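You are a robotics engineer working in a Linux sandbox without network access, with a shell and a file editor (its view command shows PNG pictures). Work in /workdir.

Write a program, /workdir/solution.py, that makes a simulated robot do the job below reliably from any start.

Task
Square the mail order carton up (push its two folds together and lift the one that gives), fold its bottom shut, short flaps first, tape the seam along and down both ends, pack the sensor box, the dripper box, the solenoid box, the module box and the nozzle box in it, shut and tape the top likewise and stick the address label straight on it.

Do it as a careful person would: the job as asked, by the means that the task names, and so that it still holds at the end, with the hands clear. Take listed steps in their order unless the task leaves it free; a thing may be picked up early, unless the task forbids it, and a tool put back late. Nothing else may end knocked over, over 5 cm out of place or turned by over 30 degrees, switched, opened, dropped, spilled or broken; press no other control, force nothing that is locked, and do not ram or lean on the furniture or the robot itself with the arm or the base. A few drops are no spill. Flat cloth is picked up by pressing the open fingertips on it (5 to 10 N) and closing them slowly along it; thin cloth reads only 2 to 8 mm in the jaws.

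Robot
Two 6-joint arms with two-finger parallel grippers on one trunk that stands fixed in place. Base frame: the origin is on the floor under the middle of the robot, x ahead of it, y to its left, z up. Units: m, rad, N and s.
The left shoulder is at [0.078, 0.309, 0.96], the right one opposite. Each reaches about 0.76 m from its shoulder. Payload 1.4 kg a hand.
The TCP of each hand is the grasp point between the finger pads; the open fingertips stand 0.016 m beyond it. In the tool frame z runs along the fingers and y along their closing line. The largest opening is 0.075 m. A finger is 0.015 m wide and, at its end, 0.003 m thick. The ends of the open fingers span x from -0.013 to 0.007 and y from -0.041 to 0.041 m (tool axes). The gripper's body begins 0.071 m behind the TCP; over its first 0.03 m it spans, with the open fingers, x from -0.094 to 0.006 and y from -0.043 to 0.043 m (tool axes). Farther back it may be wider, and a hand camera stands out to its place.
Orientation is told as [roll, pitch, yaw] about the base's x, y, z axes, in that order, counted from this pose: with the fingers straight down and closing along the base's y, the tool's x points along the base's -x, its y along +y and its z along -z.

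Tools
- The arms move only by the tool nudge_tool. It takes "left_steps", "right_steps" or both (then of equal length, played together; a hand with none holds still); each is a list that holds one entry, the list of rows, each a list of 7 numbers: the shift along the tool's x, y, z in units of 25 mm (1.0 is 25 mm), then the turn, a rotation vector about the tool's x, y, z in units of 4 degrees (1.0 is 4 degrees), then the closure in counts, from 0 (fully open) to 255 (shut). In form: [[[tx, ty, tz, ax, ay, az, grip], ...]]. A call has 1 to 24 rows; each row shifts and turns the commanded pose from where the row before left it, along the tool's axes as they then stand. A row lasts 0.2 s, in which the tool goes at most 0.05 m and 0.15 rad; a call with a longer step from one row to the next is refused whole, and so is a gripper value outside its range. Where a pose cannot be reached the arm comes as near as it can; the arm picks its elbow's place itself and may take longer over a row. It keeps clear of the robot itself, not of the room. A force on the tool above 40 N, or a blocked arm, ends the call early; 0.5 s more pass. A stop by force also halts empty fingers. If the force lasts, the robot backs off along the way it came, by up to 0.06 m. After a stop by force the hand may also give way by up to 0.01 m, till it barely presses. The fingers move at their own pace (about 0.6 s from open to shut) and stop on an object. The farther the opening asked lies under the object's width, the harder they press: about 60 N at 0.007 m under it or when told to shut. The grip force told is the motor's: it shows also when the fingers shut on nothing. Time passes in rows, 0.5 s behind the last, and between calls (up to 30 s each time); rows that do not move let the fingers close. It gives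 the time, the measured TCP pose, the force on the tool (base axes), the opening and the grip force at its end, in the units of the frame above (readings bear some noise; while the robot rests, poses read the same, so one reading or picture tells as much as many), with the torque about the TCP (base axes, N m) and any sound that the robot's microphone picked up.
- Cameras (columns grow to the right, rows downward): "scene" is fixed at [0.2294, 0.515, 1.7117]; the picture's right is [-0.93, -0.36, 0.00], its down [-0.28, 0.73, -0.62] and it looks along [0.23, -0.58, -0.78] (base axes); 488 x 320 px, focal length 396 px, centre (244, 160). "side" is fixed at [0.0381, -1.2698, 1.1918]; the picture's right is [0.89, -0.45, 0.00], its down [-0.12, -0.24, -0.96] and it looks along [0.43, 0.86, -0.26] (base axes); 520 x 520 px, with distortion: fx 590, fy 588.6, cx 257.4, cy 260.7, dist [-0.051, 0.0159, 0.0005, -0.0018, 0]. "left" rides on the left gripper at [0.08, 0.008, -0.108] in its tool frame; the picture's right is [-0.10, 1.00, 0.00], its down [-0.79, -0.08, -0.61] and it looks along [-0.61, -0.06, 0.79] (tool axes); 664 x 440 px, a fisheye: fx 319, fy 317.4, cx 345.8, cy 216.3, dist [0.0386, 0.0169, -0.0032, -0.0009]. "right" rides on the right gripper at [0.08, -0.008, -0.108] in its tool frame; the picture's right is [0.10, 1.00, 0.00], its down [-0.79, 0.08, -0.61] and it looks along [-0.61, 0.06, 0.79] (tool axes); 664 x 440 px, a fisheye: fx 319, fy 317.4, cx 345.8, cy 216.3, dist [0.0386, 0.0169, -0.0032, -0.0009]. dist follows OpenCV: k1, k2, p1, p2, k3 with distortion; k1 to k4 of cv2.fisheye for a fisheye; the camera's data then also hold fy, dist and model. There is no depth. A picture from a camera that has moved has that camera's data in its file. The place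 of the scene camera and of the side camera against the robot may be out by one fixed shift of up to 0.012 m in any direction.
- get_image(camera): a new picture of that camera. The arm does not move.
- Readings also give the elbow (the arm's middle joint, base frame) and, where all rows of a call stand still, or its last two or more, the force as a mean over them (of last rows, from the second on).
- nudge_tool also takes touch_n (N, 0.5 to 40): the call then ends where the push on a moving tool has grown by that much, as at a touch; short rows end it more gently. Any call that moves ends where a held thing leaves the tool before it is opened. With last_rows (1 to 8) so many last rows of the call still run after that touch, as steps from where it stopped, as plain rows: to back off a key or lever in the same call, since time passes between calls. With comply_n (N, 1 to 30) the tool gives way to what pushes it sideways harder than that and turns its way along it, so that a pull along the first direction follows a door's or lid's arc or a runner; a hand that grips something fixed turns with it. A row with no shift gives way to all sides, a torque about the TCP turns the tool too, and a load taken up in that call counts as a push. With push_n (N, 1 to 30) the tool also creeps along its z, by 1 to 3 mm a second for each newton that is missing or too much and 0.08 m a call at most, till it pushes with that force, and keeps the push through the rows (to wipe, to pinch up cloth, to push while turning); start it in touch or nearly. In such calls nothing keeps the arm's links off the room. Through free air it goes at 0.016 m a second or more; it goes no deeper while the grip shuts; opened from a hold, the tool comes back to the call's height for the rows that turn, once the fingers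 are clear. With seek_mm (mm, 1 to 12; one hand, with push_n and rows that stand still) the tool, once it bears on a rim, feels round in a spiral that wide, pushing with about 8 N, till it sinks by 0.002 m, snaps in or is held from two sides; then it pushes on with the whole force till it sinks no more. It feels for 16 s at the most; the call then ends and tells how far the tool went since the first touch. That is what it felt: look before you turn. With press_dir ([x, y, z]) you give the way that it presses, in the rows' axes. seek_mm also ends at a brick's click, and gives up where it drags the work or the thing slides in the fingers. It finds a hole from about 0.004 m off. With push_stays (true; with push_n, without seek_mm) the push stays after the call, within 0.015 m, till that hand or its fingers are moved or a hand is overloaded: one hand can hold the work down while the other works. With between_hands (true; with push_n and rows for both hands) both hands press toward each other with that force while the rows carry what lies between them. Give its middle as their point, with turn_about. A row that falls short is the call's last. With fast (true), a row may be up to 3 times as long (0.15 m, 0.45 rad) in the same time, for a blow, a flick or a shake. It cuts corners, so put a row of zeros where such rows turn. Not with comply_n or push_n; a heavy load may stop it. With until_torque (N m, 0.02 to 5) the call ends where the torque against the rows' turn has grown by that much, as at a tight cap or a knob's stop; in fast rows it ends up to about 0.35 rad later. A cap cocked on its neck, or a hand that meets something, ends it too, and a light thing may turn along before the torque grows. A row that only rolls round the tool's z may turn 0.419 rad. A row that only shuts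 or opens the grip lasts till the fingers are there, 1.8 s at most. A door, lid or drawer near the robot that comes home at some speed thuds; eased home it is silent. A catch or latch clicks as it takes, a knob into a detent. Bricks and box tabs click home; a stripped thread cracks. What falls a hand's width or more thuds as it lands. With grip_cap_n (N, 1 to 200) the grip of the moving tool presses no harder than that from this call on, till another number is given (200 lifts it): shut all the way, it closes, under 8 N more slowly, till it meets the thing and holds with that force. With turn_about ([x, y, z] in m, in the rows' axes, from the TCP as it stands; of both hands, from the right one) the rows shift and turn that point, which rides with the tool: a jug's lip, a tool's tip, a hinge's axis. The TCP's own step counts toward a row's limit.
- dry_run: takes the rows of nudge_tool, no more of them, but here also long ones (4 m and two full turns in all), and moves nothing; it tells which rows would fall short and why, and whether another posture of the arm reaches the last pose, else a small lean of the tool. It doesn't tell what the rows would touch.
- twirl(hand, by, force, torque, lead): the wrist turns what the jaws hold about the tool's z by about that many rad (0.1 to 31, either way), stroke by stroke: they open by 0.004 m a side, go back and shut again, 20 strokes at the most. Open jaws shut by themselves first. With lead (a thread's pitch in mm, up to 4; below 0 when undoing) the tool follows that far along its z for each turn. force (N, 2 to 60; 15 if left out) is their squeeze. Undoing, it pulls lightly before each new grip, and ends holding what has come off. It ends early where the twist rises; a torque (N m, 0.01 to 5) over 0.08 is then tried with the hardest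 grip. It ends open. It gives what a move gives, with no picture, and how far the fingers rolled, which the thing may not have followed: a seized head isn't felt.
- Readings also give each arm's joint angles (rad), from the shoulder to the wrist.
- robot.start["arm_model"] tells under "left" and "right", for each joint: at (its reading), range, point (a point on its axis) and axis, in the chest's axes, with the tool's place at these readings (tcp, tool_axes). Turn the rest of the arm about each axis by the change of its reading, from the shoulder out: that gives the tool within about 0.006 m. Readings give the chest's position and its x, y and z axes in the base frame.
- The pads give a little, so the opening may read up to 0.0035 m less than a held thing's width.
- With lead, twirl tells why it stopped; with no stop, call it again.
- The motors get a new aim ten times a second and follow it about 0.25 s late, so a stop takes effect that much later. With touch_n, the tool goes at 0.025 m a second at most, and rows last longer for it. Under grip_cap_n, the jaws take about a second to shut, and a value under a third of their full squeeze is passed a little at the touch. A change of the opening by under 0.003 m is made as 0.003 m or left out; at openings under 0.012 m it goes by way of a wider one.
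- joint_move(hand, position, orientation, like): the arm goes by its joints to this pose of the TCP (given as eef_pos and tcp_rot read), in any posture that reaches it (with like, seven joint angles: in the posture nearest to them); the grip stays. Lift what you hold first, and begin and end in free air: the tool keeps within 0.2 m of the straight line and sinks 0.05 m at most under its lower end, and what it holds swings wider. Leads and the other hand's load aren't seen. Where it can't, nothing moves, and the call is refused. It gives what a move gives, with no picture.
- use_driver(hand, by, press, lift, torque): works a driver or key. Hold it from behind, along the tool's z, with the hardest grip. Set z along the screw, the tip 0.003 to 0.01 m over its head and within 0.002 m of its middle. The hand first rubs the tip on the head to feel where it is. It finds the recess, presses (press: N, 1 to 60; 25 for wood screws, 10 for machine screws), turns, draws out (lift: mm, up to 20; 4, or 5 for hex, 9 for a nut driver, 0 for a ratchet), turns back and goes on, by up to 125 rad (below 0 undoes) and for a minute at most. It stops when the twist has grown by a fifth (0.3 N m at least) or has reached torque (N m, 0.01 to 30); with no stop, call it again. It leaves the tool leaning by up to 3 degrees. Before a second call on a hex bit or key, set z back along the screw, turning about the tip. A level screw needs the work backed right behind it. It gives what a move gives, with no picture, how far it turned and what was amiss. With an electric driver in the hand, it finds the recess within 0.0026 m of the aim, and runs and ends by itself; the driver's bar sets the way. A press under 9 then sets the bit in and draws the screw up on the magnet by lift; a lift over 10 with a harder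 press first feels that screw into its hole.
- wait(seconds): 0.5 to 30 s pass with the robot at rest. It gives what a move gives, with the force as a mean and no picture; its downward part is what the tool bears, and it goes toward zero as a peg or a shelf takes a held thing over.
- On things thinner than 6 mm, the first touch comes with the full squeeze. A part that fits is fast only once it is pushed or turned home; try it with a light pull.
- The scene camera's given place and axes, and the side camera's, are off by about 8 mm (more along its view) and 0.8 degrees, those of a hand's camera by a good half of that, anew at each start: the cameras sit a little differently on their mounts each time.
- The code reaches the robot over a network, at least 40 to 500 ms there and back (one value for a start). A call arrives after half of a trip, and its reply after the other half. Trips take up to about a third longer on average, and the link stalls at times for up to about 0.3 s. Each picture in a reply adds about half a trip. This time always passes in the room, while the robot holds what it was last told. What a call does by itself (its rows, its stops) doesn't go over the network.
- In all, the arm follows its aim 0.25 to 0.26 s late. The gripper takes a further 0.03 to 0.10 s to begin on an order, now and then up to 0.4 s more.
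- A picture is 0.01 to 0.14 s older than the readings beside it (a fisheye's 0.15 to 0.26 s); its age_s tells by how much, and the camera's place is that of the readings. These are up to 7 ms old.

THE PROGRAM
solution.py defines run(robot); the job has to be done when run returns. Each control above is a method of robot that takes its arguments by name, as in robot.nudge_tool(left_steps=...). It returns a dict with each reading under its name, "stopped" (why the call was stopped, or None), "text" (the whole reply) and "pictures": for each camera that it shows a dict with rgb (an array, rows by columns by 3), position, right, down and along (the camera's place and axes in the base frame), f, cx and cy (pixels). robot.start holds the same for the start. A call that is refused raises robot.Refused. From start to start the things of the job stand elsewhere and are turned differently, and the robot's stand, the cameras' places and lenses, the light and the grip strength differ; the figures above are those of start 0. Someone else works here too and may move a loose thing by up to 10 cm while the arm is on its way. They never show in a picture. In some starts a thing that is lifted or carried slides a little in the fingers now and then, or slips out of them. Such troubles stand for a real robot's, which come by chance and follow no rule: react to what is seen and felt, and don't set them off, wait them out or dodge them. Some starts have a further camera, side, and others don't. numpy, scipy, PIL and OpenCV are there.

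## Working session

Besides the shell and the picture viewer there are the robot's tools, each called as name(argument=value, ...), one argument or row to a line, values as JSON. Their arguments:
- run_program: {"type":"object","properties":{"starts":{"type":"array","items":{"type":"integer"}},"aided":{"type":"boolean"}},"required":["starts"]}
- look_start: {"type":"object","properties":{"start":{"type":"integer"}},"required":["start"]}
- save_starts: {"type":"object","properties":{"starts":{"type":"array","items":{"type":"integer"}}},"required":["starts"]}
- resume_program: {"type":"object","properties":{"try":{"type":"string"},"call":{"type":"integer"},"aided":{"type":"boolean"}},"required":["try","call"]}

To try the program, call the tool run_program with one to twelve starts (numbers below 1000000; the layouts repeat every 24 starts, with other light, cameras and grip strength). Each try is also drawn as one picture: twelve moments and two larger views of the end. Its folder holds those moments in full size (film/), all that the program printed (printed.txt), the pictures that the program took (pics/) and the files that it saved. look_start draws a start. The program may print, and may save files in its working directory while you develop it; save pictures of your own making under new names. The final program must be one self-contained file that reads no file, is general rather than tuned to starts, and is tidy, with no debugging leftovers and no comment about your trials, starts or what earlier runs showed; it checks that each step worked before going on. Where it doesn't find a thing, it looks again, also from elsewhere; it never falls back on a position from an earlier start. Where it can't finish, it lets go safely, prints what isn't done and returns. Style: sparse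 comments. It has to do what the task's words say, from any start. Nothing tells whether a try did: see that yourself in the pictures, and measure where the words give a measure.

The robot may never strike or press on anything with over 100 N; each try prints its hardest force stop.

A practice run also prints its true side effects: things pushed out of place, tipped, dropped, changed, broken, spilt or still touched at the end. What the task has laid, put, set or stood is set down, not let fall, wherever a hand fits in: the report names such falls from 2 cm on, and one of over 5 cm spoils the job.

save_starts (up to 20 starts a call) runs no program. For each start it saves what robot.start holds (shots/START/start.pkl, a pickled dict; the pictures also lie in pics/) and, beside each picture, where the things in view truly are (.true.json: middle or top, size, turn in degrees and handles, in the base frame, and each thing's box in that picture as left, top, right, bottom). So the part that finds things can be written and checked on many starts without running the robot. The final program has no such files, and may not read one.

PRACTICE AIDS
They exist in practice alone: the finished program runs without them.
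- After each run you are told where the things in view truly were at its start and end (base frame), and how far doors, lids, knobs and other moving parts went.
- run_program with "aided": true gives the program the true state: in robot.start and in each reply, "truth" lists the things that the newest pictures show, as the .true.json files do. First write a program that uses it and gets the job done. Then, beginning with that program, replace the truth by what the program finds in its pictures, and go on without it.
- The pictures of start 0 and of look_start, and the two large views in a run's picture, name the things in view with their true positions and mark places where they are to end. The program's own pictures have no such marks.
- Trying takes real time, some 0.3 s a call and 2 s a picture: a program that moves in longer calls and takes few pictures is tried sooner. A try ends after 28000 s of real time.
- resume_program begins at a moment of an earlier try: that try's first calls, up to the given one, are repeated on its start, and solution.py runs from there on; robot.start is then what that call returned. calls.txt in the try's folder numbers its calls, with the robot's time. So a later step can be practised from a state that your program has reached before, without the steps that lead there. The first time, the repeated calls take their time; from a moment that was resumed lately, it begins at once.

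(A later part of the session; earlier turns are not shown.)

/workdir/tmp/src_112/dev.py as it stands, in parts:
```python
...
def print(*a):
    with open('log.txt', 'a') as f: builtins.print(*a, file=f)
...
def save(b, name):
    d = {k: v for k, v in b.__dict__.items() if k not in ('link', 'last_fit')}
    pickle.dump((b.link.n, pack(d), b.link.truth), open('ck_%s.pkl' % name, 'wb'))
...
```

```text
truly, at the start (base frame, m): mail order carton middle [0.48, -0.203, 0.742], turned -85.0 degrees; sensor box middle [0.508, 0.08, 0.76], turned 154.0 degrees; mail order carton inside top [0.435, -0.207, 0.828], turned -85.0 degrees; dripper box middle [0.369, 0.018, 0.757], turned 35.0 degrees; solenoid box middle [0.466, -0.02, 0.76], turned -9.0 degrees; module box middle [0.463, 0.249, 0.756], turned 141.0 degrees; nozzle box middle [0.623, 0.074, 0.755], turned 87.0 degrees; address label middle [0.678, -0.041, 0.815], turned -84.0 degrees; mail order carton left bottom flap middle [0.387, -0.175, 0.749], turned to 0.0 degrees (shut 90.0, open 0.0); mail order carton front bottom flap middle [0.386, -0.211, 0.742], turned to 0.0 degrees (shut 90.0, open 0.0); mail order carton left wall middle [0.477, -0.168, 0.749], turned to 2.0 degrees (shut 90.0, open 0.0); mail order carton back bottom flap middle [0.4, -0.38, 0.752], turned to 0.0 degrees (shut 90.0, open 0.0); mail order carton right bottom flap middle [0.406, -0.415, 0.745], turned to -0.0 degrees (shut 90.0, open 0.0); mail order carton back wall middle [0.493, -0.373, 0.752], turned to 178.0 degrees (shut 90.0, open 0.0); mail order carton left top flap middle [0.567, -0.161, 0.749], turned to 0.0 degrees (shut 90.0, open 0.0); mail order carton front top flap middle [0.573, -0.196, 0.742], turned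 to 0.0 degrees (shut 90.0, open 0.0)
truly, at the end (base frame, m): mail order carton middle [0.502, -0.066, 0.792], turned -28.0 degrees; sensor box middle [0.508, -0.203, 0.767], turned 152.0 degrees; mail order carton inside top [0.462, -0.143, 0.748], turned -28.0 degrees; dripper box middle [0.511, -0.203, 0.805], turned 152.0 degrees; solenoid box middle [0.55, -0.151, 0.799], turned -27.0 degrees; module box middle [0.556, -0.155, 0.763], turned 152.0 degrees; nozzle box middle [0.484, -0.114, 0.76], turned -30.0 degrees; address label middle [0.453, -0.178, 0.845], turned -117.0 degrees; mail order carton back wall middle [0.42, -0.22, 0.792], turned to 89.6 degrees (shut 90.0, open 0.0); mail order carton back top flap middle [0.44, -0.181, 0.843], turned to 90.2 degrees (shut 90.0, open 0.0); red tape gun middle [0.498, -0.631, 0.769], turned 10.0 degrees; mail order carton left top flap middle [0.391, -0.107, 0.838], turned to 91.3 degrees (shut 90.0, open 0.0); mail order carton back bottom flap middle [0.44, -0.181, 0.742], turned to 90.0 degrees (shut 90.0, open 0.0); mail order carton right top flap middle [0.531, -0.179, 0.839], turned to 90.0 degrees (shut 90.0, open 0.0); mail order carton left wall middle [0.353, -0.086, 0.792], turned to 90.4 degrees (shut 90.0, open 0.0); mail order carton front top flap middle [0.482, -0.105, 0.843], turned to 90.3 degrees (shut 90.0, open 0.0)
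truly, parts that move: mail order carton left bottom flap turns from 90 (shut) to 0 (open) degrees: 0 at the start, -9.3 to 143.9 on the way, 89.7 at the end; mail order carton front bottom flap turns from 90 (shut) to 0 (open) degrees: 0 at the start, -2.9 to 90.3 on the way, 90 at the end; mail order carton left wall turns from 90 (shut) to 0 (open) degrees: 2 at the start, 2 to 135 on the way, 90.4 at the end; mail order carton back bottom flap turns from 90 (shut) to 0 (open) degrees: 0 at the start, -5.7 to 90.3 on the way, 90 at the end; mail order carton right bottom flap turns from 90 (shut) to 0 (open) degrees: -0 at the start, -0 to 144 on the way, 89.7 at the end; mail order carton back wall turns from 90 (shut) to 0 (open) degrees: 178 at the start, 45 to 178 on the way, 89.6 at the end; mail order carton left top flap turns from 90 (shut) to 0 (open) degrees: 0 at the start, 0 to 152.5 on the way, 91.3 at the end; mail order carton front top flap turns from 90 (shut) to 0 (open) degrees: 0 at the start, -0.8 to 90.3 on the way, 90.3 at the end
Couldn't pack the module box: a move was stopped
The carton is packed, taped and labelled.

start 194: the program ran to its end; ended at 2748 s after 1625 calls; force stops 0; side effects: none; picture: runs/113_start194/film.png
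truly, at the start (base frame, m): mail order carton middle [0.502, -0.171, 0.742], turned -82.0 degrees; sensor box middle [0.518, 0.106, 0.76], turned -34.0 degrees; mail order carton inside top [0.458, -0.177, 0.828], turned -82.0 degrees; dripper box middle [0.407, 0.024, 0.757], turned 102.0 degrees; solenoid box middle [0.608, 0.254, 0.76], turned -133.0 degrees; module box middle [0.487, 0.246, 0.756], turned -49.0 degrees; nozzle box middle [0.711, -0.067, 0.755], turned 90.0 degrees; address label middle [0.7, 0.104, 0.815], turned -76.0 degrees; mail order carton left bottom flap middle [0.408, -0.148, 0.749], turned to 0.0 degrees (shut 90.0, open 0.0); mail order carton front bottom flap middle [0.409, -0.183, 0.742], turned to 0.0 degrees (shut 90.0, open 0.0); mail order carton left wall middle [0.497, -0.136, 0.749], turned to 2.0 degrees (shut 90.0, open 0.0); mail order carton back bottom flap middle [0.431, -0.352, 0.752], turned to 0.0 degrees (shut 90.0, open 0.0); mail order carton right bottom flap middle [0.44, -0.386, 0.745], turned to -0.0 degrees (shut 90.0, open 0.0); mail order carton left top flap middle [0.586, -0.124, 0.749], turned to 0.0 degrees (shut 90.0, open 0.0); mail order carton back wall middle [0.524, -0.339, 0.752], turned to 178.0 degrees (shut 90.0, open 0.0); mail order carton front top flap middle [0.595, -0.159, 0.742], turned to 0.0 degrees (shut 90.0, open 0.0)
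truly, at the end (base frame, m): 
truly, parts that move: mail order carton left bottom flap turns from 90 (shut) to 0 (open) degrees: 0 at the start, 0 to 152.2 on the way, 89.9 at the end; mail order carton front bottom flap turns from 90 (shut) to 0 (open) degrees: 0 at the start, -0.4 to 90.3 on the way, 90.1 at the end; mail order carton left wall turns from 90 (shut) to 0 (open) degrees: 2 at the start, 2 to 135 on the way, 89.6 at the end; mail order carton back bottom flap turns from 90 (shut) to 0 (open) degrees: 0 at the start, -2.5 to 90.3 on the way, 90.2 at the end; mail order carton right bottom flap turns from 90 (shut) to 0 (open) degrees: -0 at the start, -0 to 138.8 on the way, 89.9 at the end; mail order carton left top flap turns from 90 (shut) to 0 (open) degrees: 0 at the start, 0 to 0.2 on the way, 0.2 at the end; mail order carton back wall turns from 90 (shut) to 0 (open) degrees: 178 at the start, 45 to 178 on the way, 90.4 at the end; mail order carton front top flap turns from 90 (shut) to 0 (open) degrees: 0 at the start, -1.1 to 1.9 on the way, 0.4 at the end
Couldn't make room: the nozzle isn't found
Couldn't look things over: the nozzle isn't found
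Couldn't look things over: the nozzle isn't found
Couldn't pack the solenoid box: the solenoid isn't where it was
Couldn't take the label: a pose is out of the left arm's reach
Couldn't take the label: a pose is out of the left arm's reach
Couldn't take the label: the feeder isn't where it was
Couldn't take the label: a pose is out of the left arm's reach
Couldn't take the label: a pose is out of the left arm's reach
Couldn't take the label: a pose is out of the left arm's reach
Couldn't take the label: a pose is out of the left arm's reach
Couldn't take the label: a pose is out of the left arm's reach
Couldn't take the label: a pose is out of the left arm's reach
Couldn't take the label: a pose is out of the left arm's reach
Gave up trying to take the label
Not done: the label

start 195: the program ran to its end; ended at 1809 s after 973 calls; force stops 1, the hardest at 40 N; side effects: none; picture: runs/113_start195/film.png
truly, at the start (base frame, m): mail order carton middle [0.53, -0.245, 0.742], turned -90.0 degrees; sensor box middle [0.587, 0.0, 0.76], turned -88.0 degrees; mail order carton inside top [0.485, -0.245, 0.828], turned -90.0 degrees; dripper box middle [0.639, 0.126, 0.757], turned -41.0 degrees; solenoid box middle [0.43, 0.147, 0.76], turned -106.0 degrees; module box middle [0.412, -0.013, 0.756], turned 79.0 degrees; nozzle box middle [0.539, 0.147, 0.755], turned 47.0 degrees; address label middle [0.705, -0.005, 0.815], turned -90.0 degrees; mail order carton left bottom flap middle [0.44, -0.21, 0.749], turned to 0.0 degrees (shut 90.0, open 0.0); mail order carton front bottom flap middle [0.436, -0.245, 0.742], turned to 0.0 degrees (shut 90.0, open 0.0); mail order carton left wall middle [0.53, -0.21, 0.749], turned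 to 2.0 degrees (shut 90.0, open 0.0); mail order carton back bottom flap middle [0.436, -0.415, 0.752], turned to 0.0 degrees (shut 90.0, open 0.0); mail order carton right bottom flap middle [0.44, -0.45, 0.745], turned to -0.0 degrees (shut 90.0, open 0.0); mail order carton back wall middle [0.53, -0.415, 0.752], turned to 178.0 degrees (shut 90.0, open 0.0); mail order carton left top flap middle [0.62, -0.21, 0.749], turned to 0.0 degrees (shut 90.0, open 0.0); mail order carton front top flap middle [0.624, -0.245, 0.742], turned to 0.0 degrees (shut 90.0, open 0.0)
truly, at the end (base frame, m): mail order carton middle [0.511, -0.076, 0.792], turned -28.0 degrees; sensor box middle [0.516, -0.211, 0.767], turned -30.0 degrees; mail order carton inside top [0.47, -0.152, 0.748], turned -28.0 degrees; dripper box middle [0.519, -0.212, 0.805], turned -30.0 degrees; solenoid box middle [0.559, -0.161, 0.799], turned -30.0 degrees; module box middle [0.564, -0.165, 0.763], turned 149.0 degrees; nozzle box middle [0.491, -0.123, 0.758], turned -27.0 degrees; address label middle [0.467, -0.179, 0.845], turned -116.0 degrees
truly, parts that move: mail order carton left bottom flap turns from 90 (shut) to 0 (open) degrees: 0 at the start, -0.5 to 147.7 on the way, 89.7 at the end; mail order carton front bottom flap turns from 90 (shut) to 0 (open) degrees: 0 at the start, -2.7 to 90.3 on the way, 90 at the end; mail order carton left wall turns from 90 (shut) to 0 (open) degrees: 2 at the start, 2 to 135 on the way, 90.5 at the end; mail order carton back bottom flap turns from 90 (shut) to 0 (open) degrees: 0 at the start, -2.9 to 90.3 on the way, 90 at the end; mail order carton right bottom flap turns from 90 (shut) to 0 (open) degrees: -0 at the start, -0 to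 145.3 on the way, 89.7 at the end; mail order carton back wall turns from 90 (shut) to 0 (open) degrees: 178 at the start, 45 to 178 on the way, 89.5 at the end; mail order carton left top flap turns from 90 (shut) to 0 (open) degrees: 0 at the start, -1.5 to 157.4 on the way, 94 at the end; mail order carton front top flap turns from 90 (shut) to 0 (open) degrees: 0 at the start, -0.5 to 90.3 on the way, 90.2 at the end
Couldn't stick the label on: a move was stopped
The carton is packed, taped and labelled.
```

```bash
cd /workdir; ls runs/113_start194 runs/113_start194/film; cat runs/113_start194/printed.txt; ls runs/113_start194/pics | wc -l
```

```text
runs/113_start194:
calls.txt
film
film.png
pics
printed.txt
solution.py

runs/113_start194/film:
00_0s.png
01_2051s.png
02_2307s.png
03_2392s.png
04_2461s.png
05_2535s.png
06_2568s.png
07_2603s.png
08_2660s.png
09_2669s.png
10_2735s.png
11_2748s.png
Couldn't make room: the nozzle isn't found
Couldn't look things over: the nozzle isn't found
Couldn't look things over: the nozzle isn't found
Couldn't pack the solenoid box: the solenoid isn't where it was
Couldn't take the label: a pose is out of the left arm's reach
Couldn't take the label: a pose is out of the left arm's reach
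Couldn't take the label: the feeder isn't where it was
Couldn't take the label: a pose is out of the left arm's reach
Couldn't take the label: a pose is out of the left arm's reach
Couldn't take the label: a pose is out of the left arm's reach
Couldn't take the label: a pose is out of the left arm's reach
Couldn't take the label: a pose is out of the left arm's reach
Couldn't take the label: a pose is out of the left arm's reach
Couldn't take the label: a pose is out of the left arm's reach
Gave up trying to take the label
Not done: the label
1174
```

```bash
cd /workdir; wc -l src/*.py
```

```text
    78 src/aid.py
   411 src/arm.py
    93 src/base.py
    52 src/cam.py
    91 src/carton.py
    96 src/dev.py
   327 src/eyes.py
  1259 src/job.py
    68 src/kin.py
   396 src/see.py
  2871 total
```

View /workdir/runs/113_start194/film.png

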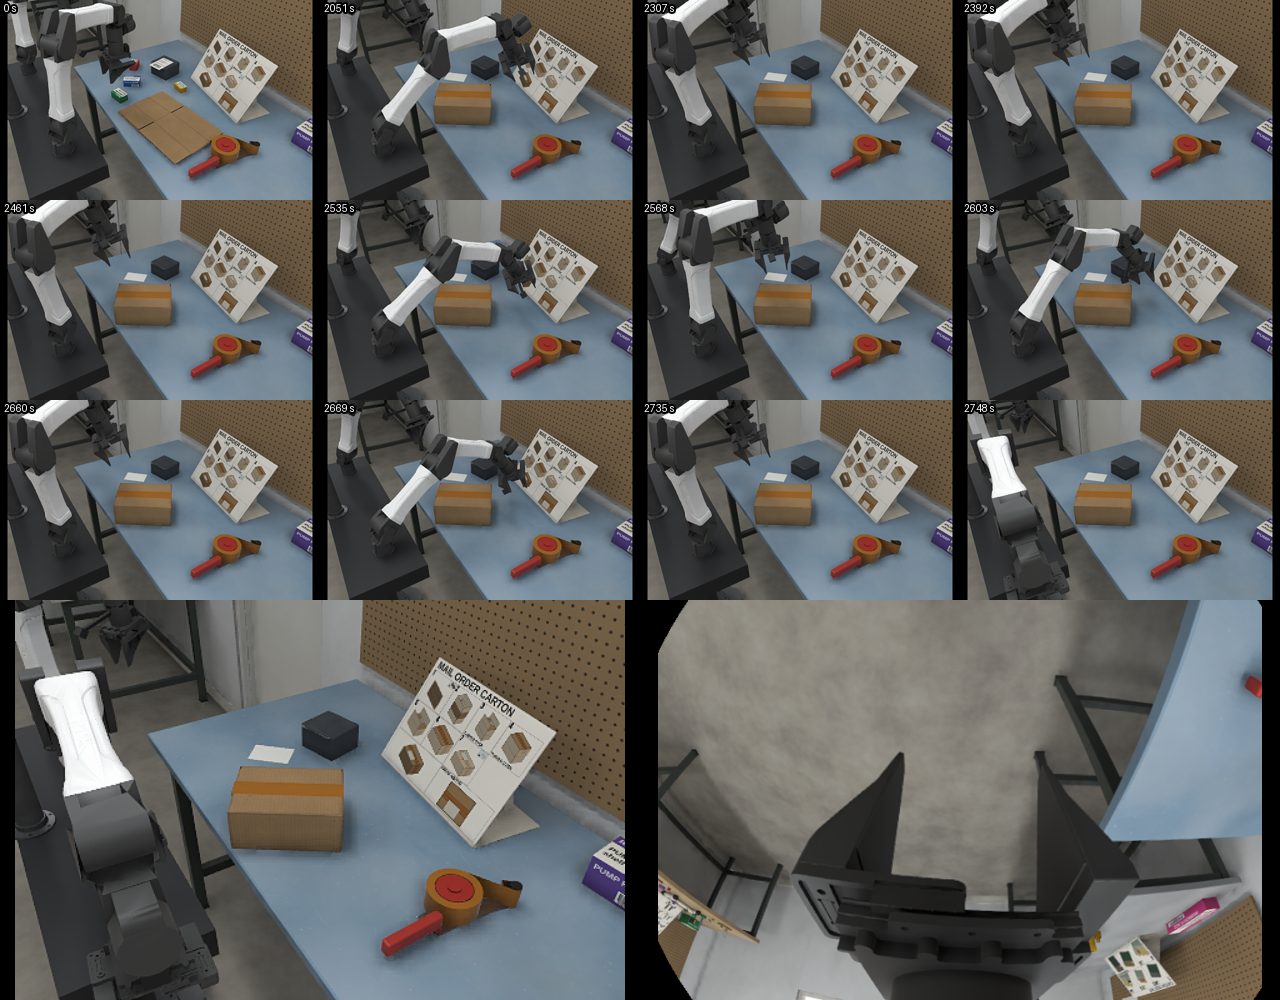

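```bash
cd /workdir; sed -n 1,12p runs/113_start194/calls.txt | cut -c1-220; grep -n "def next_step" src/job.py; sed -n '/def back_off/,$p' src/job.py
```

```text
1 0.8 s joint_move
2 3.3 s nudge_tool
3 4.1 s joint_move
4 8.2 s nudge_tool
5 8.3 s get_image
6 13.7 s nudge_tool
7 13.8 s get_image
8 15.9 s nudge_tool
9 16.1 s get_image
10 19.2 s nudge_tool
11 19.4 s get_image
12 21.5 s nudge_tool
1187:    def next_step(self):
    def back_off(self, arm):
        """Draws a hand a little away from what it touches."""
        arm.push, arm.point, arm.goal = None, TIP * EZ, arm.T
        if arm.holds == "carton" or arm.holds == "label" and self.label_laid:
            self.jaws({arm: 0.03}, grip_cap_n=200)
            arm.release()
        elif arm.holds in (*BOXES, "gun"):
            self.jaws({arm: 0})
            if arm.gap < 0.008:
                self.doubtful.add(arm.holds)
                arm.release()
        elif not arm.holds and arm.grip > 250 and arm.gap > 0.008:
            self.jaws({arm: 0.075})
        if self.clearance(arm, arm.q, self.everything()) < 0.012:
            ways = unit(grid((-1, 0, 1), (-1, 0, 1), (0.01, 1, 3)).T - 0.5 * arm.T[:3, 2])
            options = pose(ways[:, None] * np.array([0.015, 0.03, 0.05])[:, None]) @ arm.T
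            q, margin = arm.solve(options)
            room = np.minimum(self.clearance(arm, q, self.everything()), 0.03)
            self.follow({arm: options[np.argmax(room.sum(1) + 0.3 * np.minimum(margin.min(1), 0))]}, 0.06)
        if not arm.synced:
            self.sync(arm)

    def track_down(self, name):
        """Finds a thing anew; a box that is nowhere on the table may have slipped into the carton."""
        try:
            self.seek(name)
        except Failed:
            if not (name in BOXES and self.carton.stands and self.carton.upper and self.shows_inside(name)):
                raise
            self.packed.add(name)

    def recover(self):
        """Takes the hands off the work, and finds the carton and whatever else may have moved anew."""
        for arm in self.arms:
            self.back_off(arm)
        if not self.unknown:
            for arm in self.arms:
                if arm.holds not in (None, "gun"):
                    self.park(arm)
            self.see_carton()
            shots = self.shoot("scene")
            for name in ("gun", "feeder", *BOXES):
                lies = name not in (*self.packed, self.left.holds, self.right.holds)
                if not (lies and (name in self.doubtful or self.is_gone(shots, name))):
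                    continue
                if name != "feeder" or not (self.label_laid or self.left.holds):
                    self.track_down(name)
        self.unsure = False

    def stands_at(self, place, slack=1):
        return np.all(np.abs(self.carton_place() - place) < np.multiply(slack, [0.013, 0.013, 0.08]))

    def opening_step(self):
        c = self.carton
        if not self.cleared:
            return "make room", self.clear_work_zone
        if c.shear < 20 * D2R and (place := self.flat_plan()) is not None:
            return "slide the flat carton into reach", self.place_flat, place
        if not c.stands and c.shear < 70 * D2R:
            return "square the carton up", self.square
        return "stand the carton up", self.stand_up, 0, (0.455, -0.12, -62 * D2R)

    def closing_step(self, end):
        flaps, name = self.carton.flaps[end] / D2R, ("bottom", "top")[end]
        place = TAPING if end or flaps[1::2].min() > 78 or flaps[::2].max() > 15 else SHORT_FLAPS
        if self.long_flaps_shut and flaps[::2].min() > 38:
            if self.can_tape():
                return "tape the " + name, self.tape
            return "slide the carton to tape it", self.herd, self.foot_frame(), TAPING
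        if not self.stands_at(place, 1 + 2 * (flaps.max() > 15 and (end or place is SHORT_FLAPS))) and flaps[::2].max() < 15:
            return "slide the carton to close the " + name, self.slide_carton, place
        if flaps[::2].max() < 15 and flaps[1::2].min() < 78:
            for wall in (1, 3):
                if flaps[wall] < 15:
                    return "bend a short %s flap" % name, self.break_crease, wall
            return "fold the short %s flaps" % name, (self.shut_short_flaps, self.latch_short_flaps)[end]
        for wall in (0, 2):
            if flaps[wall] < 15:
                return "bend a long %s flap" % name, self.break_crease, wall
        return "fold the long %s flaps" % name, self.shut_long_flaps

    def next_step(self):
        """What is to be done now, going by the state of things: words, a method and its arguments."""
        c = self.carton
        if self.unsure:
            return "look things over", self.recover
        for arm in self.arms:
            if arm.holds == "gun":
                return "lay the tape gun down", self.put_gun, self.gun_spot
            if arm.holds in BOXES:
                return "set the %s box down" % arm.holds, self.set_down, arm
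        if self.given_up:
            return None if self.gun_home or self.gun_spot is None else ("put the tape gun back", self.return_gun)
        if not self.calibrated:
            return "find the flat carton", self.calibrate
        if self.unknown:
            return "find the things on the table", self.survey
        for name in SLOTS:
            P, half = self.things[name]
            if name not in self.packed and P[2, 3] > TABLE + half[::2].min() + 0.004:
                return "lay the %s box flat" % name, self.restage, name
        if self.taped < 2 and not self.gun_is_ready():
            return "turn the tape gun round", self.stage_gun
        if self.taped == 0:
            return self.closing_step(0) if c.stands else self.opening_step()
        if self.taped == 1:
            if not c.stands:
                return "stand the carton on its bottom", self.stand_up, 1, PACKING
            if not c.upper:
                if self.stands_at(TIPPING, np.array([3.4, 2, 2]) * max(self.tries["slide the carton to tip it"] / 2, 1)):
                    return "tip the carton over", self.lay_down
                return "slide the carton to tip it", self.herd, self.foot_frame(), TIPPING
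            for name in SLOTS:
                if name not in self.packed:
                    if not self.stands_at(PACKING, 1 + bool(self.packed)):
                        return "slide the carton to pack it", self.slide_carton, PACKING
                    return "pack the %s box" % name, self.pack_box, name
            return self.closing_step(1)
        if not self.gun_home:
            return "put the tape gun back", self.return_gun
        if self.labelled:
            return None
        if self.left.holds or self.label_laid:
            return "stick the label on", self.stick_label
        return "take the label", self.take_label

    def attempt(self, words, method, *arguments):
        self.aid_step(words)  #dev
        try:
            method(*arguments)
        except (Failed, ValueError, IndexError, self.link.Refused) as error:
            print("Couldn't %s: %s" % (words, error))
            if not isinstance(error, Failed): import traceback; print(traceback.format_exc())  #dev
            self.unsure = True

    def work(self):
        while step := self.next_step():
            self.tries[step[0]] += 1
            if self.tries[step[0]] <= (4 if self.unsure else 10):
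                self.attempt(*step)
                self.tries["look things over"] *= self.unsure
            elif self.given_up:
                break
            else:
                print("Gave up trying to", step[0])
                self.given_up, self.unsure, self.tries = True, False, collections.Counter()
        for arm in self.arms:
            self.attempt("draw back", self.back_off, arm)
            self.attempt("draw back", self.park, arm)
        left = [*["shutting and taping the bottom"] * (self.taped < 1),
                *("packing the %s box" % name for name in SLOTS if name not in self.packed),
                *["shutting and taping the top"] * (self.taped < 2), *["the label"] * (not self.labelled),
                *["putting the tape gun back"] * (self.gun_spot is not None and not self.gun_home)]
        print("Not done: " + ", ".join(left) if left else "The carton is packed, taped and labelled.")
```

```bash
cd /workdir; awk '$2>1990 && $2<2320' runs/113_start194/calls.txt | tr '\n' ';' | sed 's/nudge_tool/n/g; s/get_image/IMG/g; s/ s / /g' | cut -c1-3000; echo; ls runs/113_start194/pics | grep png | tail -150 | head -90 | tr '\n' ' '
```

```text
1095 1995.1 n;1096 1997.1 n;1097 1997.3 IMG;1098 1997.5 IMG;1099 1997.7 IMG;1100 1999.2 n;1101 2000.2 n;1102 2001.2 n;1103 2002.1 n;1104 2002.9 n;1105 2003.8 n;1106 2004.6 n;1107 2006.3 n;1108 2010.7 n;1109 2014.4 n;1110 2014.5 IMG;1111 2014.8 IMG;1112 2015.0 IMG;1113 2020.8 n;1114 2023.9 n;1115 2025.1 n;1116 2025.9 joint_move;1117 2027.0 n;1118 2027.8 joint_move;1119 2028.9 n;1120 2029.0 IMG;1121 2029.2 IMG;1122 2029.6 IMG;1123 2031.9 n;1124 2033.6 n;1125 2039.0 n;1126 2040.5 n;1127 2040.6 IMG;1128 2040.8 IMG;1129 2041.1 IMG;1130 2041.4 IMG;1131 2045.7 n;1132 2045.8 IMG;1133 2046.1 IMG;1134 2047.5 n;1135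 2047.7 IMG;1136 2047.9 IMG;1137 2050.2 n;1138 2050.3 IMG;1139 2050.5 IMG;1140 2056.3 n;1141 2057.8 n;1142 2057.9 IMG;1143 2058.1 IMG;1144 2063.3 n;1145 2068.8 n;1146 2074.5 n;1147 2076.5 n;1148 2076.7 IMG;1149 2076.9 IMG;1150 2077.3 IMG;1151 2078.7 n;1152 2079.8 n;1153 2080.8 n;1154 2081.8 n;1155 2082.9 n;1156 2083.8 n;1157 2084.9 n;1158 2086.7 n;1159 2091.3 n;1160 2094.4 n;1161 2095.3 joint_move;1162 2096.8 n;1163 2096.9 IMG;1164 2097.1 IMG;1165 2097.3 IMG;1166 2098.4 joint_move;1167 2104.0 n;1168 2107.2 n;1169 2108.2 n;1170 2109.1 joint_move;1171 2110.2 n;1172 2111.0 joint_move;1173 2112.1 n;1174 2112.2 IMG;1175 2112.4 IMG;1176 2112.8 IMG;1177 2115.1 n;1178 2116.6 n;1179 2122.1 n;1180 2123.1 n;1181 2123.2 IMG;1182 2123.4 IMG;1183 2123.7 IMG;1184 2124.0 IMG;1185 2128.3 n;1186 2128.4 IMG;1187 2128.7 IMG;1188 2130.1 n;1189 2130.2 IMG;1190 2130.5 IMG;1191 2136.2 n;1192 2139.6 n;1193 2139.7 IMG;1194 2139.9 IMG;1195 2142.5 n;1196 2142.6 IMG;1197 2142.8 IMG;1198 2148.6 n;1199 2148.7 IMG;1200 2149.0 IMG;1201 2154.4 n;1202 2158.6 n;1203 2159.4 joint_move;1204 2160.7 n;1205 2160.8 IMG;1206 2161.0 IMG;1207 2161.2 IMG;1208 2162.7 n;1209 2163.7 n;1210 2164.8 n;1211 2165.6 n;1212 2166.7 n;1213 2167.5 n;1214 2168.3 n;1215 2170.0 n;1216 2174.4 n;1217 2178.9 n;1218 2179.1 IMG;1219 2179.3 IMG;1220 2179.5 IMG;1221 2185.3 n;1222 2188.6 n;1223 2189.8 n;1224 2190.7 joint_move;1225 2191.7 n;1226 2192.6 joint_move;1227 2193.6 n;1228 2193.7 IMG;1229 2194.0 IMG;1230 2195.8 n;1231 2196.7 joint_move;1232 2197.9 n;1233 2198.8 joint_move;1234 2204.5 n;1235 2206.0 n;1236 2206.2 IMG;1237 2206.4 IMG;1238 2206.6 IMG;1239 2206.9 IMG;1240 2211.3 n;1241 2211.5 IMG;1242 2211.7 IMG;1243 2213.2 n;1244 2213.3 IMG;1245 2213.5 IMG;1246 2219.2 n;1247 2221.8 n;1248 2222.0 IMG;1249 2222.2 IMG;1250 2226.0 n;1251 2226.1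 IMG;1252 2226.3 IMG;1253 2227.8 n;1254 2227.9 IMG;1255 2228.2 IMG;1256 2229.7 n;1257 2229.9 IMG;1258 2230.1 IMG;1259 2231.6 n;1260 2231.7 IMG;1261 2231.9 IMG;1262 2237.6 n;1263 2241.0 n;1264 2241.2 IMG;1265 2241.4 IMG;1266 2244.4 n;1267 2248.3 n;1268 2248.4 IMG;1269 2248.6 IMG;1270 2248.8 IMG;1271 2253.1 n;1272 2253.3 IMG;1273 2253.5 IMG;1274 2255.6 n;1275 2255.8 IMG;1276 2256.0 IMG;1277 2260.6 n;1278 2263.7 n;1279 2263.8 IMG;1280 2264.0 IMG;1281 2264.2 IMG;1282 2265.7 n;1283 2266.7 n;1284 2267.6 n;1285 2268.7 n;1286 2269.5 n;1287 2270.4 n;1288 2272.0 n;1289 2276.5 n;1290 22

418_left.png 419_right.png 420_scene.png 447_left.png 448_right.png 449_scene.png 455_left.png 456_scene.png 467_left.png 468_right.png 469_scene.png 473_left.png 474_scene.png 485_left.png 486_right.png 487_scene.png 490_right.png 491_scene.png 501_right.png 502_left.png 503_scene.png 508_right.png 509_scene.png 519_right.png 520_left.png 521_scene.png 524_left.png 525_right.png 526_scene.png 538_left.png 539_right.png 540_scene.png 545_left.png 546_scene.png 558_left.png 559_right.png 560_scene.png 565_left.png 566_scene.png 577_left.png 578_right.png 579_scene.png 585_right.png 586_scene.png 599_right.png 600_left.png 601_scene.png 613_left.png 614_right.png 615_scene.png 627_left.png 628_right.png 629_scene.png 633_right.png 634_scene.png 643_left.png 644_scene.png 648_left.png 652_left.png 653_scene.png 700_right.png 701_scene.png 705_right.png 706_left.png 707_scene.png 710_left.png 711_right.png 712_scene.png 715_left.png 716_right.png 717_scene.png 721_left.png 722_right.png 723_scene.png 734_right.png 735_left.png 736_scene.png 739_left.png 740_right.png 741_scene.png 753_right.png 754_left.png 755_scene.png 759_left.png 760_scene.png 771_left.png 772_right.png 773_scene.png 776_left.png 777_scene.png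 
```

```bash
cd /workdir; sed -n '/def label_pick/,/def back_off/p' src/job.py; grep -n "label" src/eyes.py src/see.py src/base.py src/arm.py | cut -c1-200
```

```text
    def label_pick(self, place):
        """The worth, poses and grasp of the left hand's best way to the label, if the carton stands at this place."""
        L, P = self.left, self.things["feeder"][0]
        shift = pose([*place[:2], TABLE], rz(place[2])) @ inv(self.foot_frame())
        boxes = self.carton.but(T=shift @ self.carton.T).boxes()
        heading, pitch, flip = grid(np.arange(-30, 31, 10) * D2R, np.arange(5, 31, 5) * D2R, (1, -1))
        grasp = frame(rz(heading)[..., 0], y=flip[:, None] * EZ)
        T = P @ tip_pose(np.outer(0.013 - 0.006 * np.abs(heading) - LABEL[0], EX), ry(pitch) @ grasp)
        pick = np.stack([pose(-0.035 * P[:3, 0]) @ T, T, pose(0.04 * EZ) @ T, pose(0.1 * EZ) @ T], 1)
        score = np.minimum(self.rate(L, pick, self.fixed(("feeder",)) + boxes, [(P @ FEEDER[0], FEEDER[1])], 0.04, False),
                           self.rate(L, self.label_way(shift @ self.label_spot(), grasp), self.fixed(), boxes, 0.0, False))
        k = np.argmax(score - np.abs(heading) - pitch)
        print('label', np.round(place, 2), score[k].round(2), heading[k] / D2R, pitch[k] / D2R, flip[k])  #dev
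        return score[k], pick[k], grasp[k]

    def take_label(self):
        L = self.left
        self.seek("feeder")
        worth, pick, grasp = self.label_pick(self.carton_place())
        if worth < 0.2:
            places = grid((0.42, 0.46), (-0.14, -0.18, -0.22), np.array([-35, -15]) * D2R).T
            self.herd(self.foot_frame(), max(places, key=lambda place: min(self.label_pick(place)[0], 0.6) - norm(place - TAPING)))
            worth, pick, grasp = self.label_pick(self.carton_place())
        planned = self.things["feeder"][0]
        self.approach(L, pick[::-1], 0.04, 0.002)
        self.glance(L, "feeder")
        P = fit_label(*self.shoot(L), self.things["feeder"][0])
        print('label fit', (unsmall(inv(self.things["feeder"][0]) @ P) * 1e3).round())  #dev
        pick = P @ inv(planned) @ pick
        self.follow({L: pick[0]}, 0.08)
        self.refine(L, within=0.002)
        for short in (0, 0.004, 0.008):
            self.follow({L: pose(-short * P[:3, 0]) @ pick[1]}, 0.04)
            self.refine(L, within=0.002)
            errs(self)  #dev
            self.jaws({L: 0}, grip_cap_n=20)
            print('label gap', L.gap, L.miss)  #dev
            if L.gap < 0.0012:
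                break
            self.jaws({L: 0.04})
        else:
            self.follow({L: pick[0]}, 0.04)
            raise Failed("the fingers catch the feeder's lip")
        self.follow({L: pick[2:]}, 0.05)
        print('label left on feeder', [label_share(shot, P).round(2) for shot in self.shoot(L)])  #dev
        if label_share(*self.shoot(L), P) > 0.5:
            self.follow({L: L.T}, 0.08)
            self.jaws({L: 0.03})
            self.follow({L: L.goal @ pose(-0.03 * EZ)}, 0.04)
            raise Failed("it has stayed on the feeder")
        self.grasp, L.holds = grasp, "label"
        self.aid_note('label held', L)  #dev
        sheet = np.c_[grid((0.025, 0.055, 0.085), (-0.022, 0.022)).T, np.zeros(6)] @ ry(0.23).T
        L.held = np.c_[sheet @ grasp + TIP * EZ, np.full(6, 0.02)]

    def stick_label(self):
        """Lays the label on the top, if it doesn't lie there yet, and rubs it down."""
        L, R, spot = self.left, self.right, self.label_spot()
        way = self.label_way(spot, self.grasp)
        press = [(0.03, 0, 0.07), (0.03, 0, 0.015), (0.03, 0, 0), (0, 0, 0)]
        rub = [(x, y, 0) for y, s in ((0, 1), (0.028, -1), (-0.028, 1)) for x in (-0.058 * s, 0, 0.058 * s)]
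        braced = tip_pose(apply(spot, [0, 0.09, 0]), aimed(L.heading(spot[:3, 3]) - 0.45, 0.9))
        apart_from = [L.solve(way[5])[0]] * len(press) + [L.solve(braced)[0]] * len(rub)
        tips = apply(spot, press + rub)
        self.approach(L, way)
        self.confirm(L)
        self.follow({L: way[1]}, 0.06)
        self.refine(L)
        L.held = None
        poses = self.tip_way(R, tips, np.tile(-EZ, (len(tips), 1)), [self.carton] * len(tips),
                             range(12), apart_from, "pressing the label")
        self.label_laid = True
        self.follow({L: way[2:6]}, 0.03)
        self.reach(R, poses[0], 0)
        self.follow({R: poses[1]}, 0.06)
        self.refine(R, within=0.003)
        R.push = -5 * EZ
        self.follow({R: poses[2:4]}, 0.04)
        self.follow({L: way[6]}, 0.04, grips={L: 0.014})
        L.release()
        self.follow({L: way[7:]}, 0.04)
        self.brace(R.solve(poses[3:])[0], 12)
        self.follow({R: poses[4:]}, 0.05)
        self.lift_off(R)
        self.lift_off(L)
        self.see_carton()
        spot = self.label_spot()
        shares = [label_share(shot, spot) for shot in self.look(spot[:3, 3], 0.36)]
        print('label on carton', np.round(shares, 2))  #dev
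        self.label_laid = self.labelled = max(shares) > 0.3
        if not self.labelled:
            raise Failed("the label doesn't show on the carton")

    def clear_of(self, arm, way):
        """Parks the other hand if it is in this one's way."""
        if self.clearance(arm, arm.solve(np.array(way))[0], ()).min() < 0.05:
            self.park(self.other(arm))

    def approach(self, arm, way, gap=None, within=0.003):
        self.clear_of(arm, way)
        self.reach(arm, way[0], gap)
        self.refine(arm, within=within)

    def back_off(self, arm):
src/see.py:295:def fit_label(shot, P):
src/see.py:296:    """The label's pose as one near picture shows it, if it does."""
src/see.py:305:def label_share(shot, P):
src/see.py:306:    """How much of a label's outline at this pose shows as paper."""
```

```bash
cd /workdir; cat > tmp/pv.py <<'E'
import sys,glob,os,re
from PIL import Image, ImageDraw
run=sys.argv[1]; lo,hi=int(sys.argv[2]),int(sys.argv[3]); cams=sys.argv[4].split(',') if len(sys.argv)>4 else None
C=int(os.environ.get('C',4)); H=int(os.environ.get('H',230)); step=int(os.environ.get('S',1))
fs=[]
for f in glob.glob(f'/workdir/runs/{run}/pics/*.png'):
    m=re.match(r'(\d+)_(\w+)\.png',os.path.basename(f))
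    if lo<=int(m[1])<=hi and (not cams or m[2] in cams): fs.append((int(m[1]),m[2],f))
fs=sorted(fs)[::step]
W=int(H*1.52)
im=Image.new('RGB',(C*W,H*((len(fs)+C-1)//C)))
for i,(n,c,f) in enumerate(fs):
    a=Image.open(f).convert('RGB').resize((W,H)); ImageDraw.Draw(a).text((3,3),f'{n} {c}',fill=(255,255,0))
    im.paste(a,(i%C*W,i//C*H))
im.save('/workdir/tmp/o.png'); print(len(fs))
E
ls runs/113_start194/pics | grep png | sort -n | awk -F_ '$1>880 && $1<1100' | tr '\n' ' ' | sed 's/.png//g'; S=2 python3 tmp/pv.py 113_start194 880 1100 scene
```

```text
889_left 890_right 891_scene 896_right 897_scene 907_right 908_left 909_scene 914_right 915_scene 925_right 926_left 927_scene 930_left 931_right 932_scene 943_left 944_scene 956_right 957_left 958_scene 962_right 963_scene 973_right 974_left 975_scene 980_left 981_right 982_scene 992_right 993_left 994_scene 1000_right 1001_scene 1006_left 1007_scene 1011_left 1015_left 1016_scene 1067_right 1068_scene 1072_right 1073_left 1074_scene 1077_right 1078_left 1079_scene 1082_left 1083_right 1084_scene 1089_right 1090_scene 10
```

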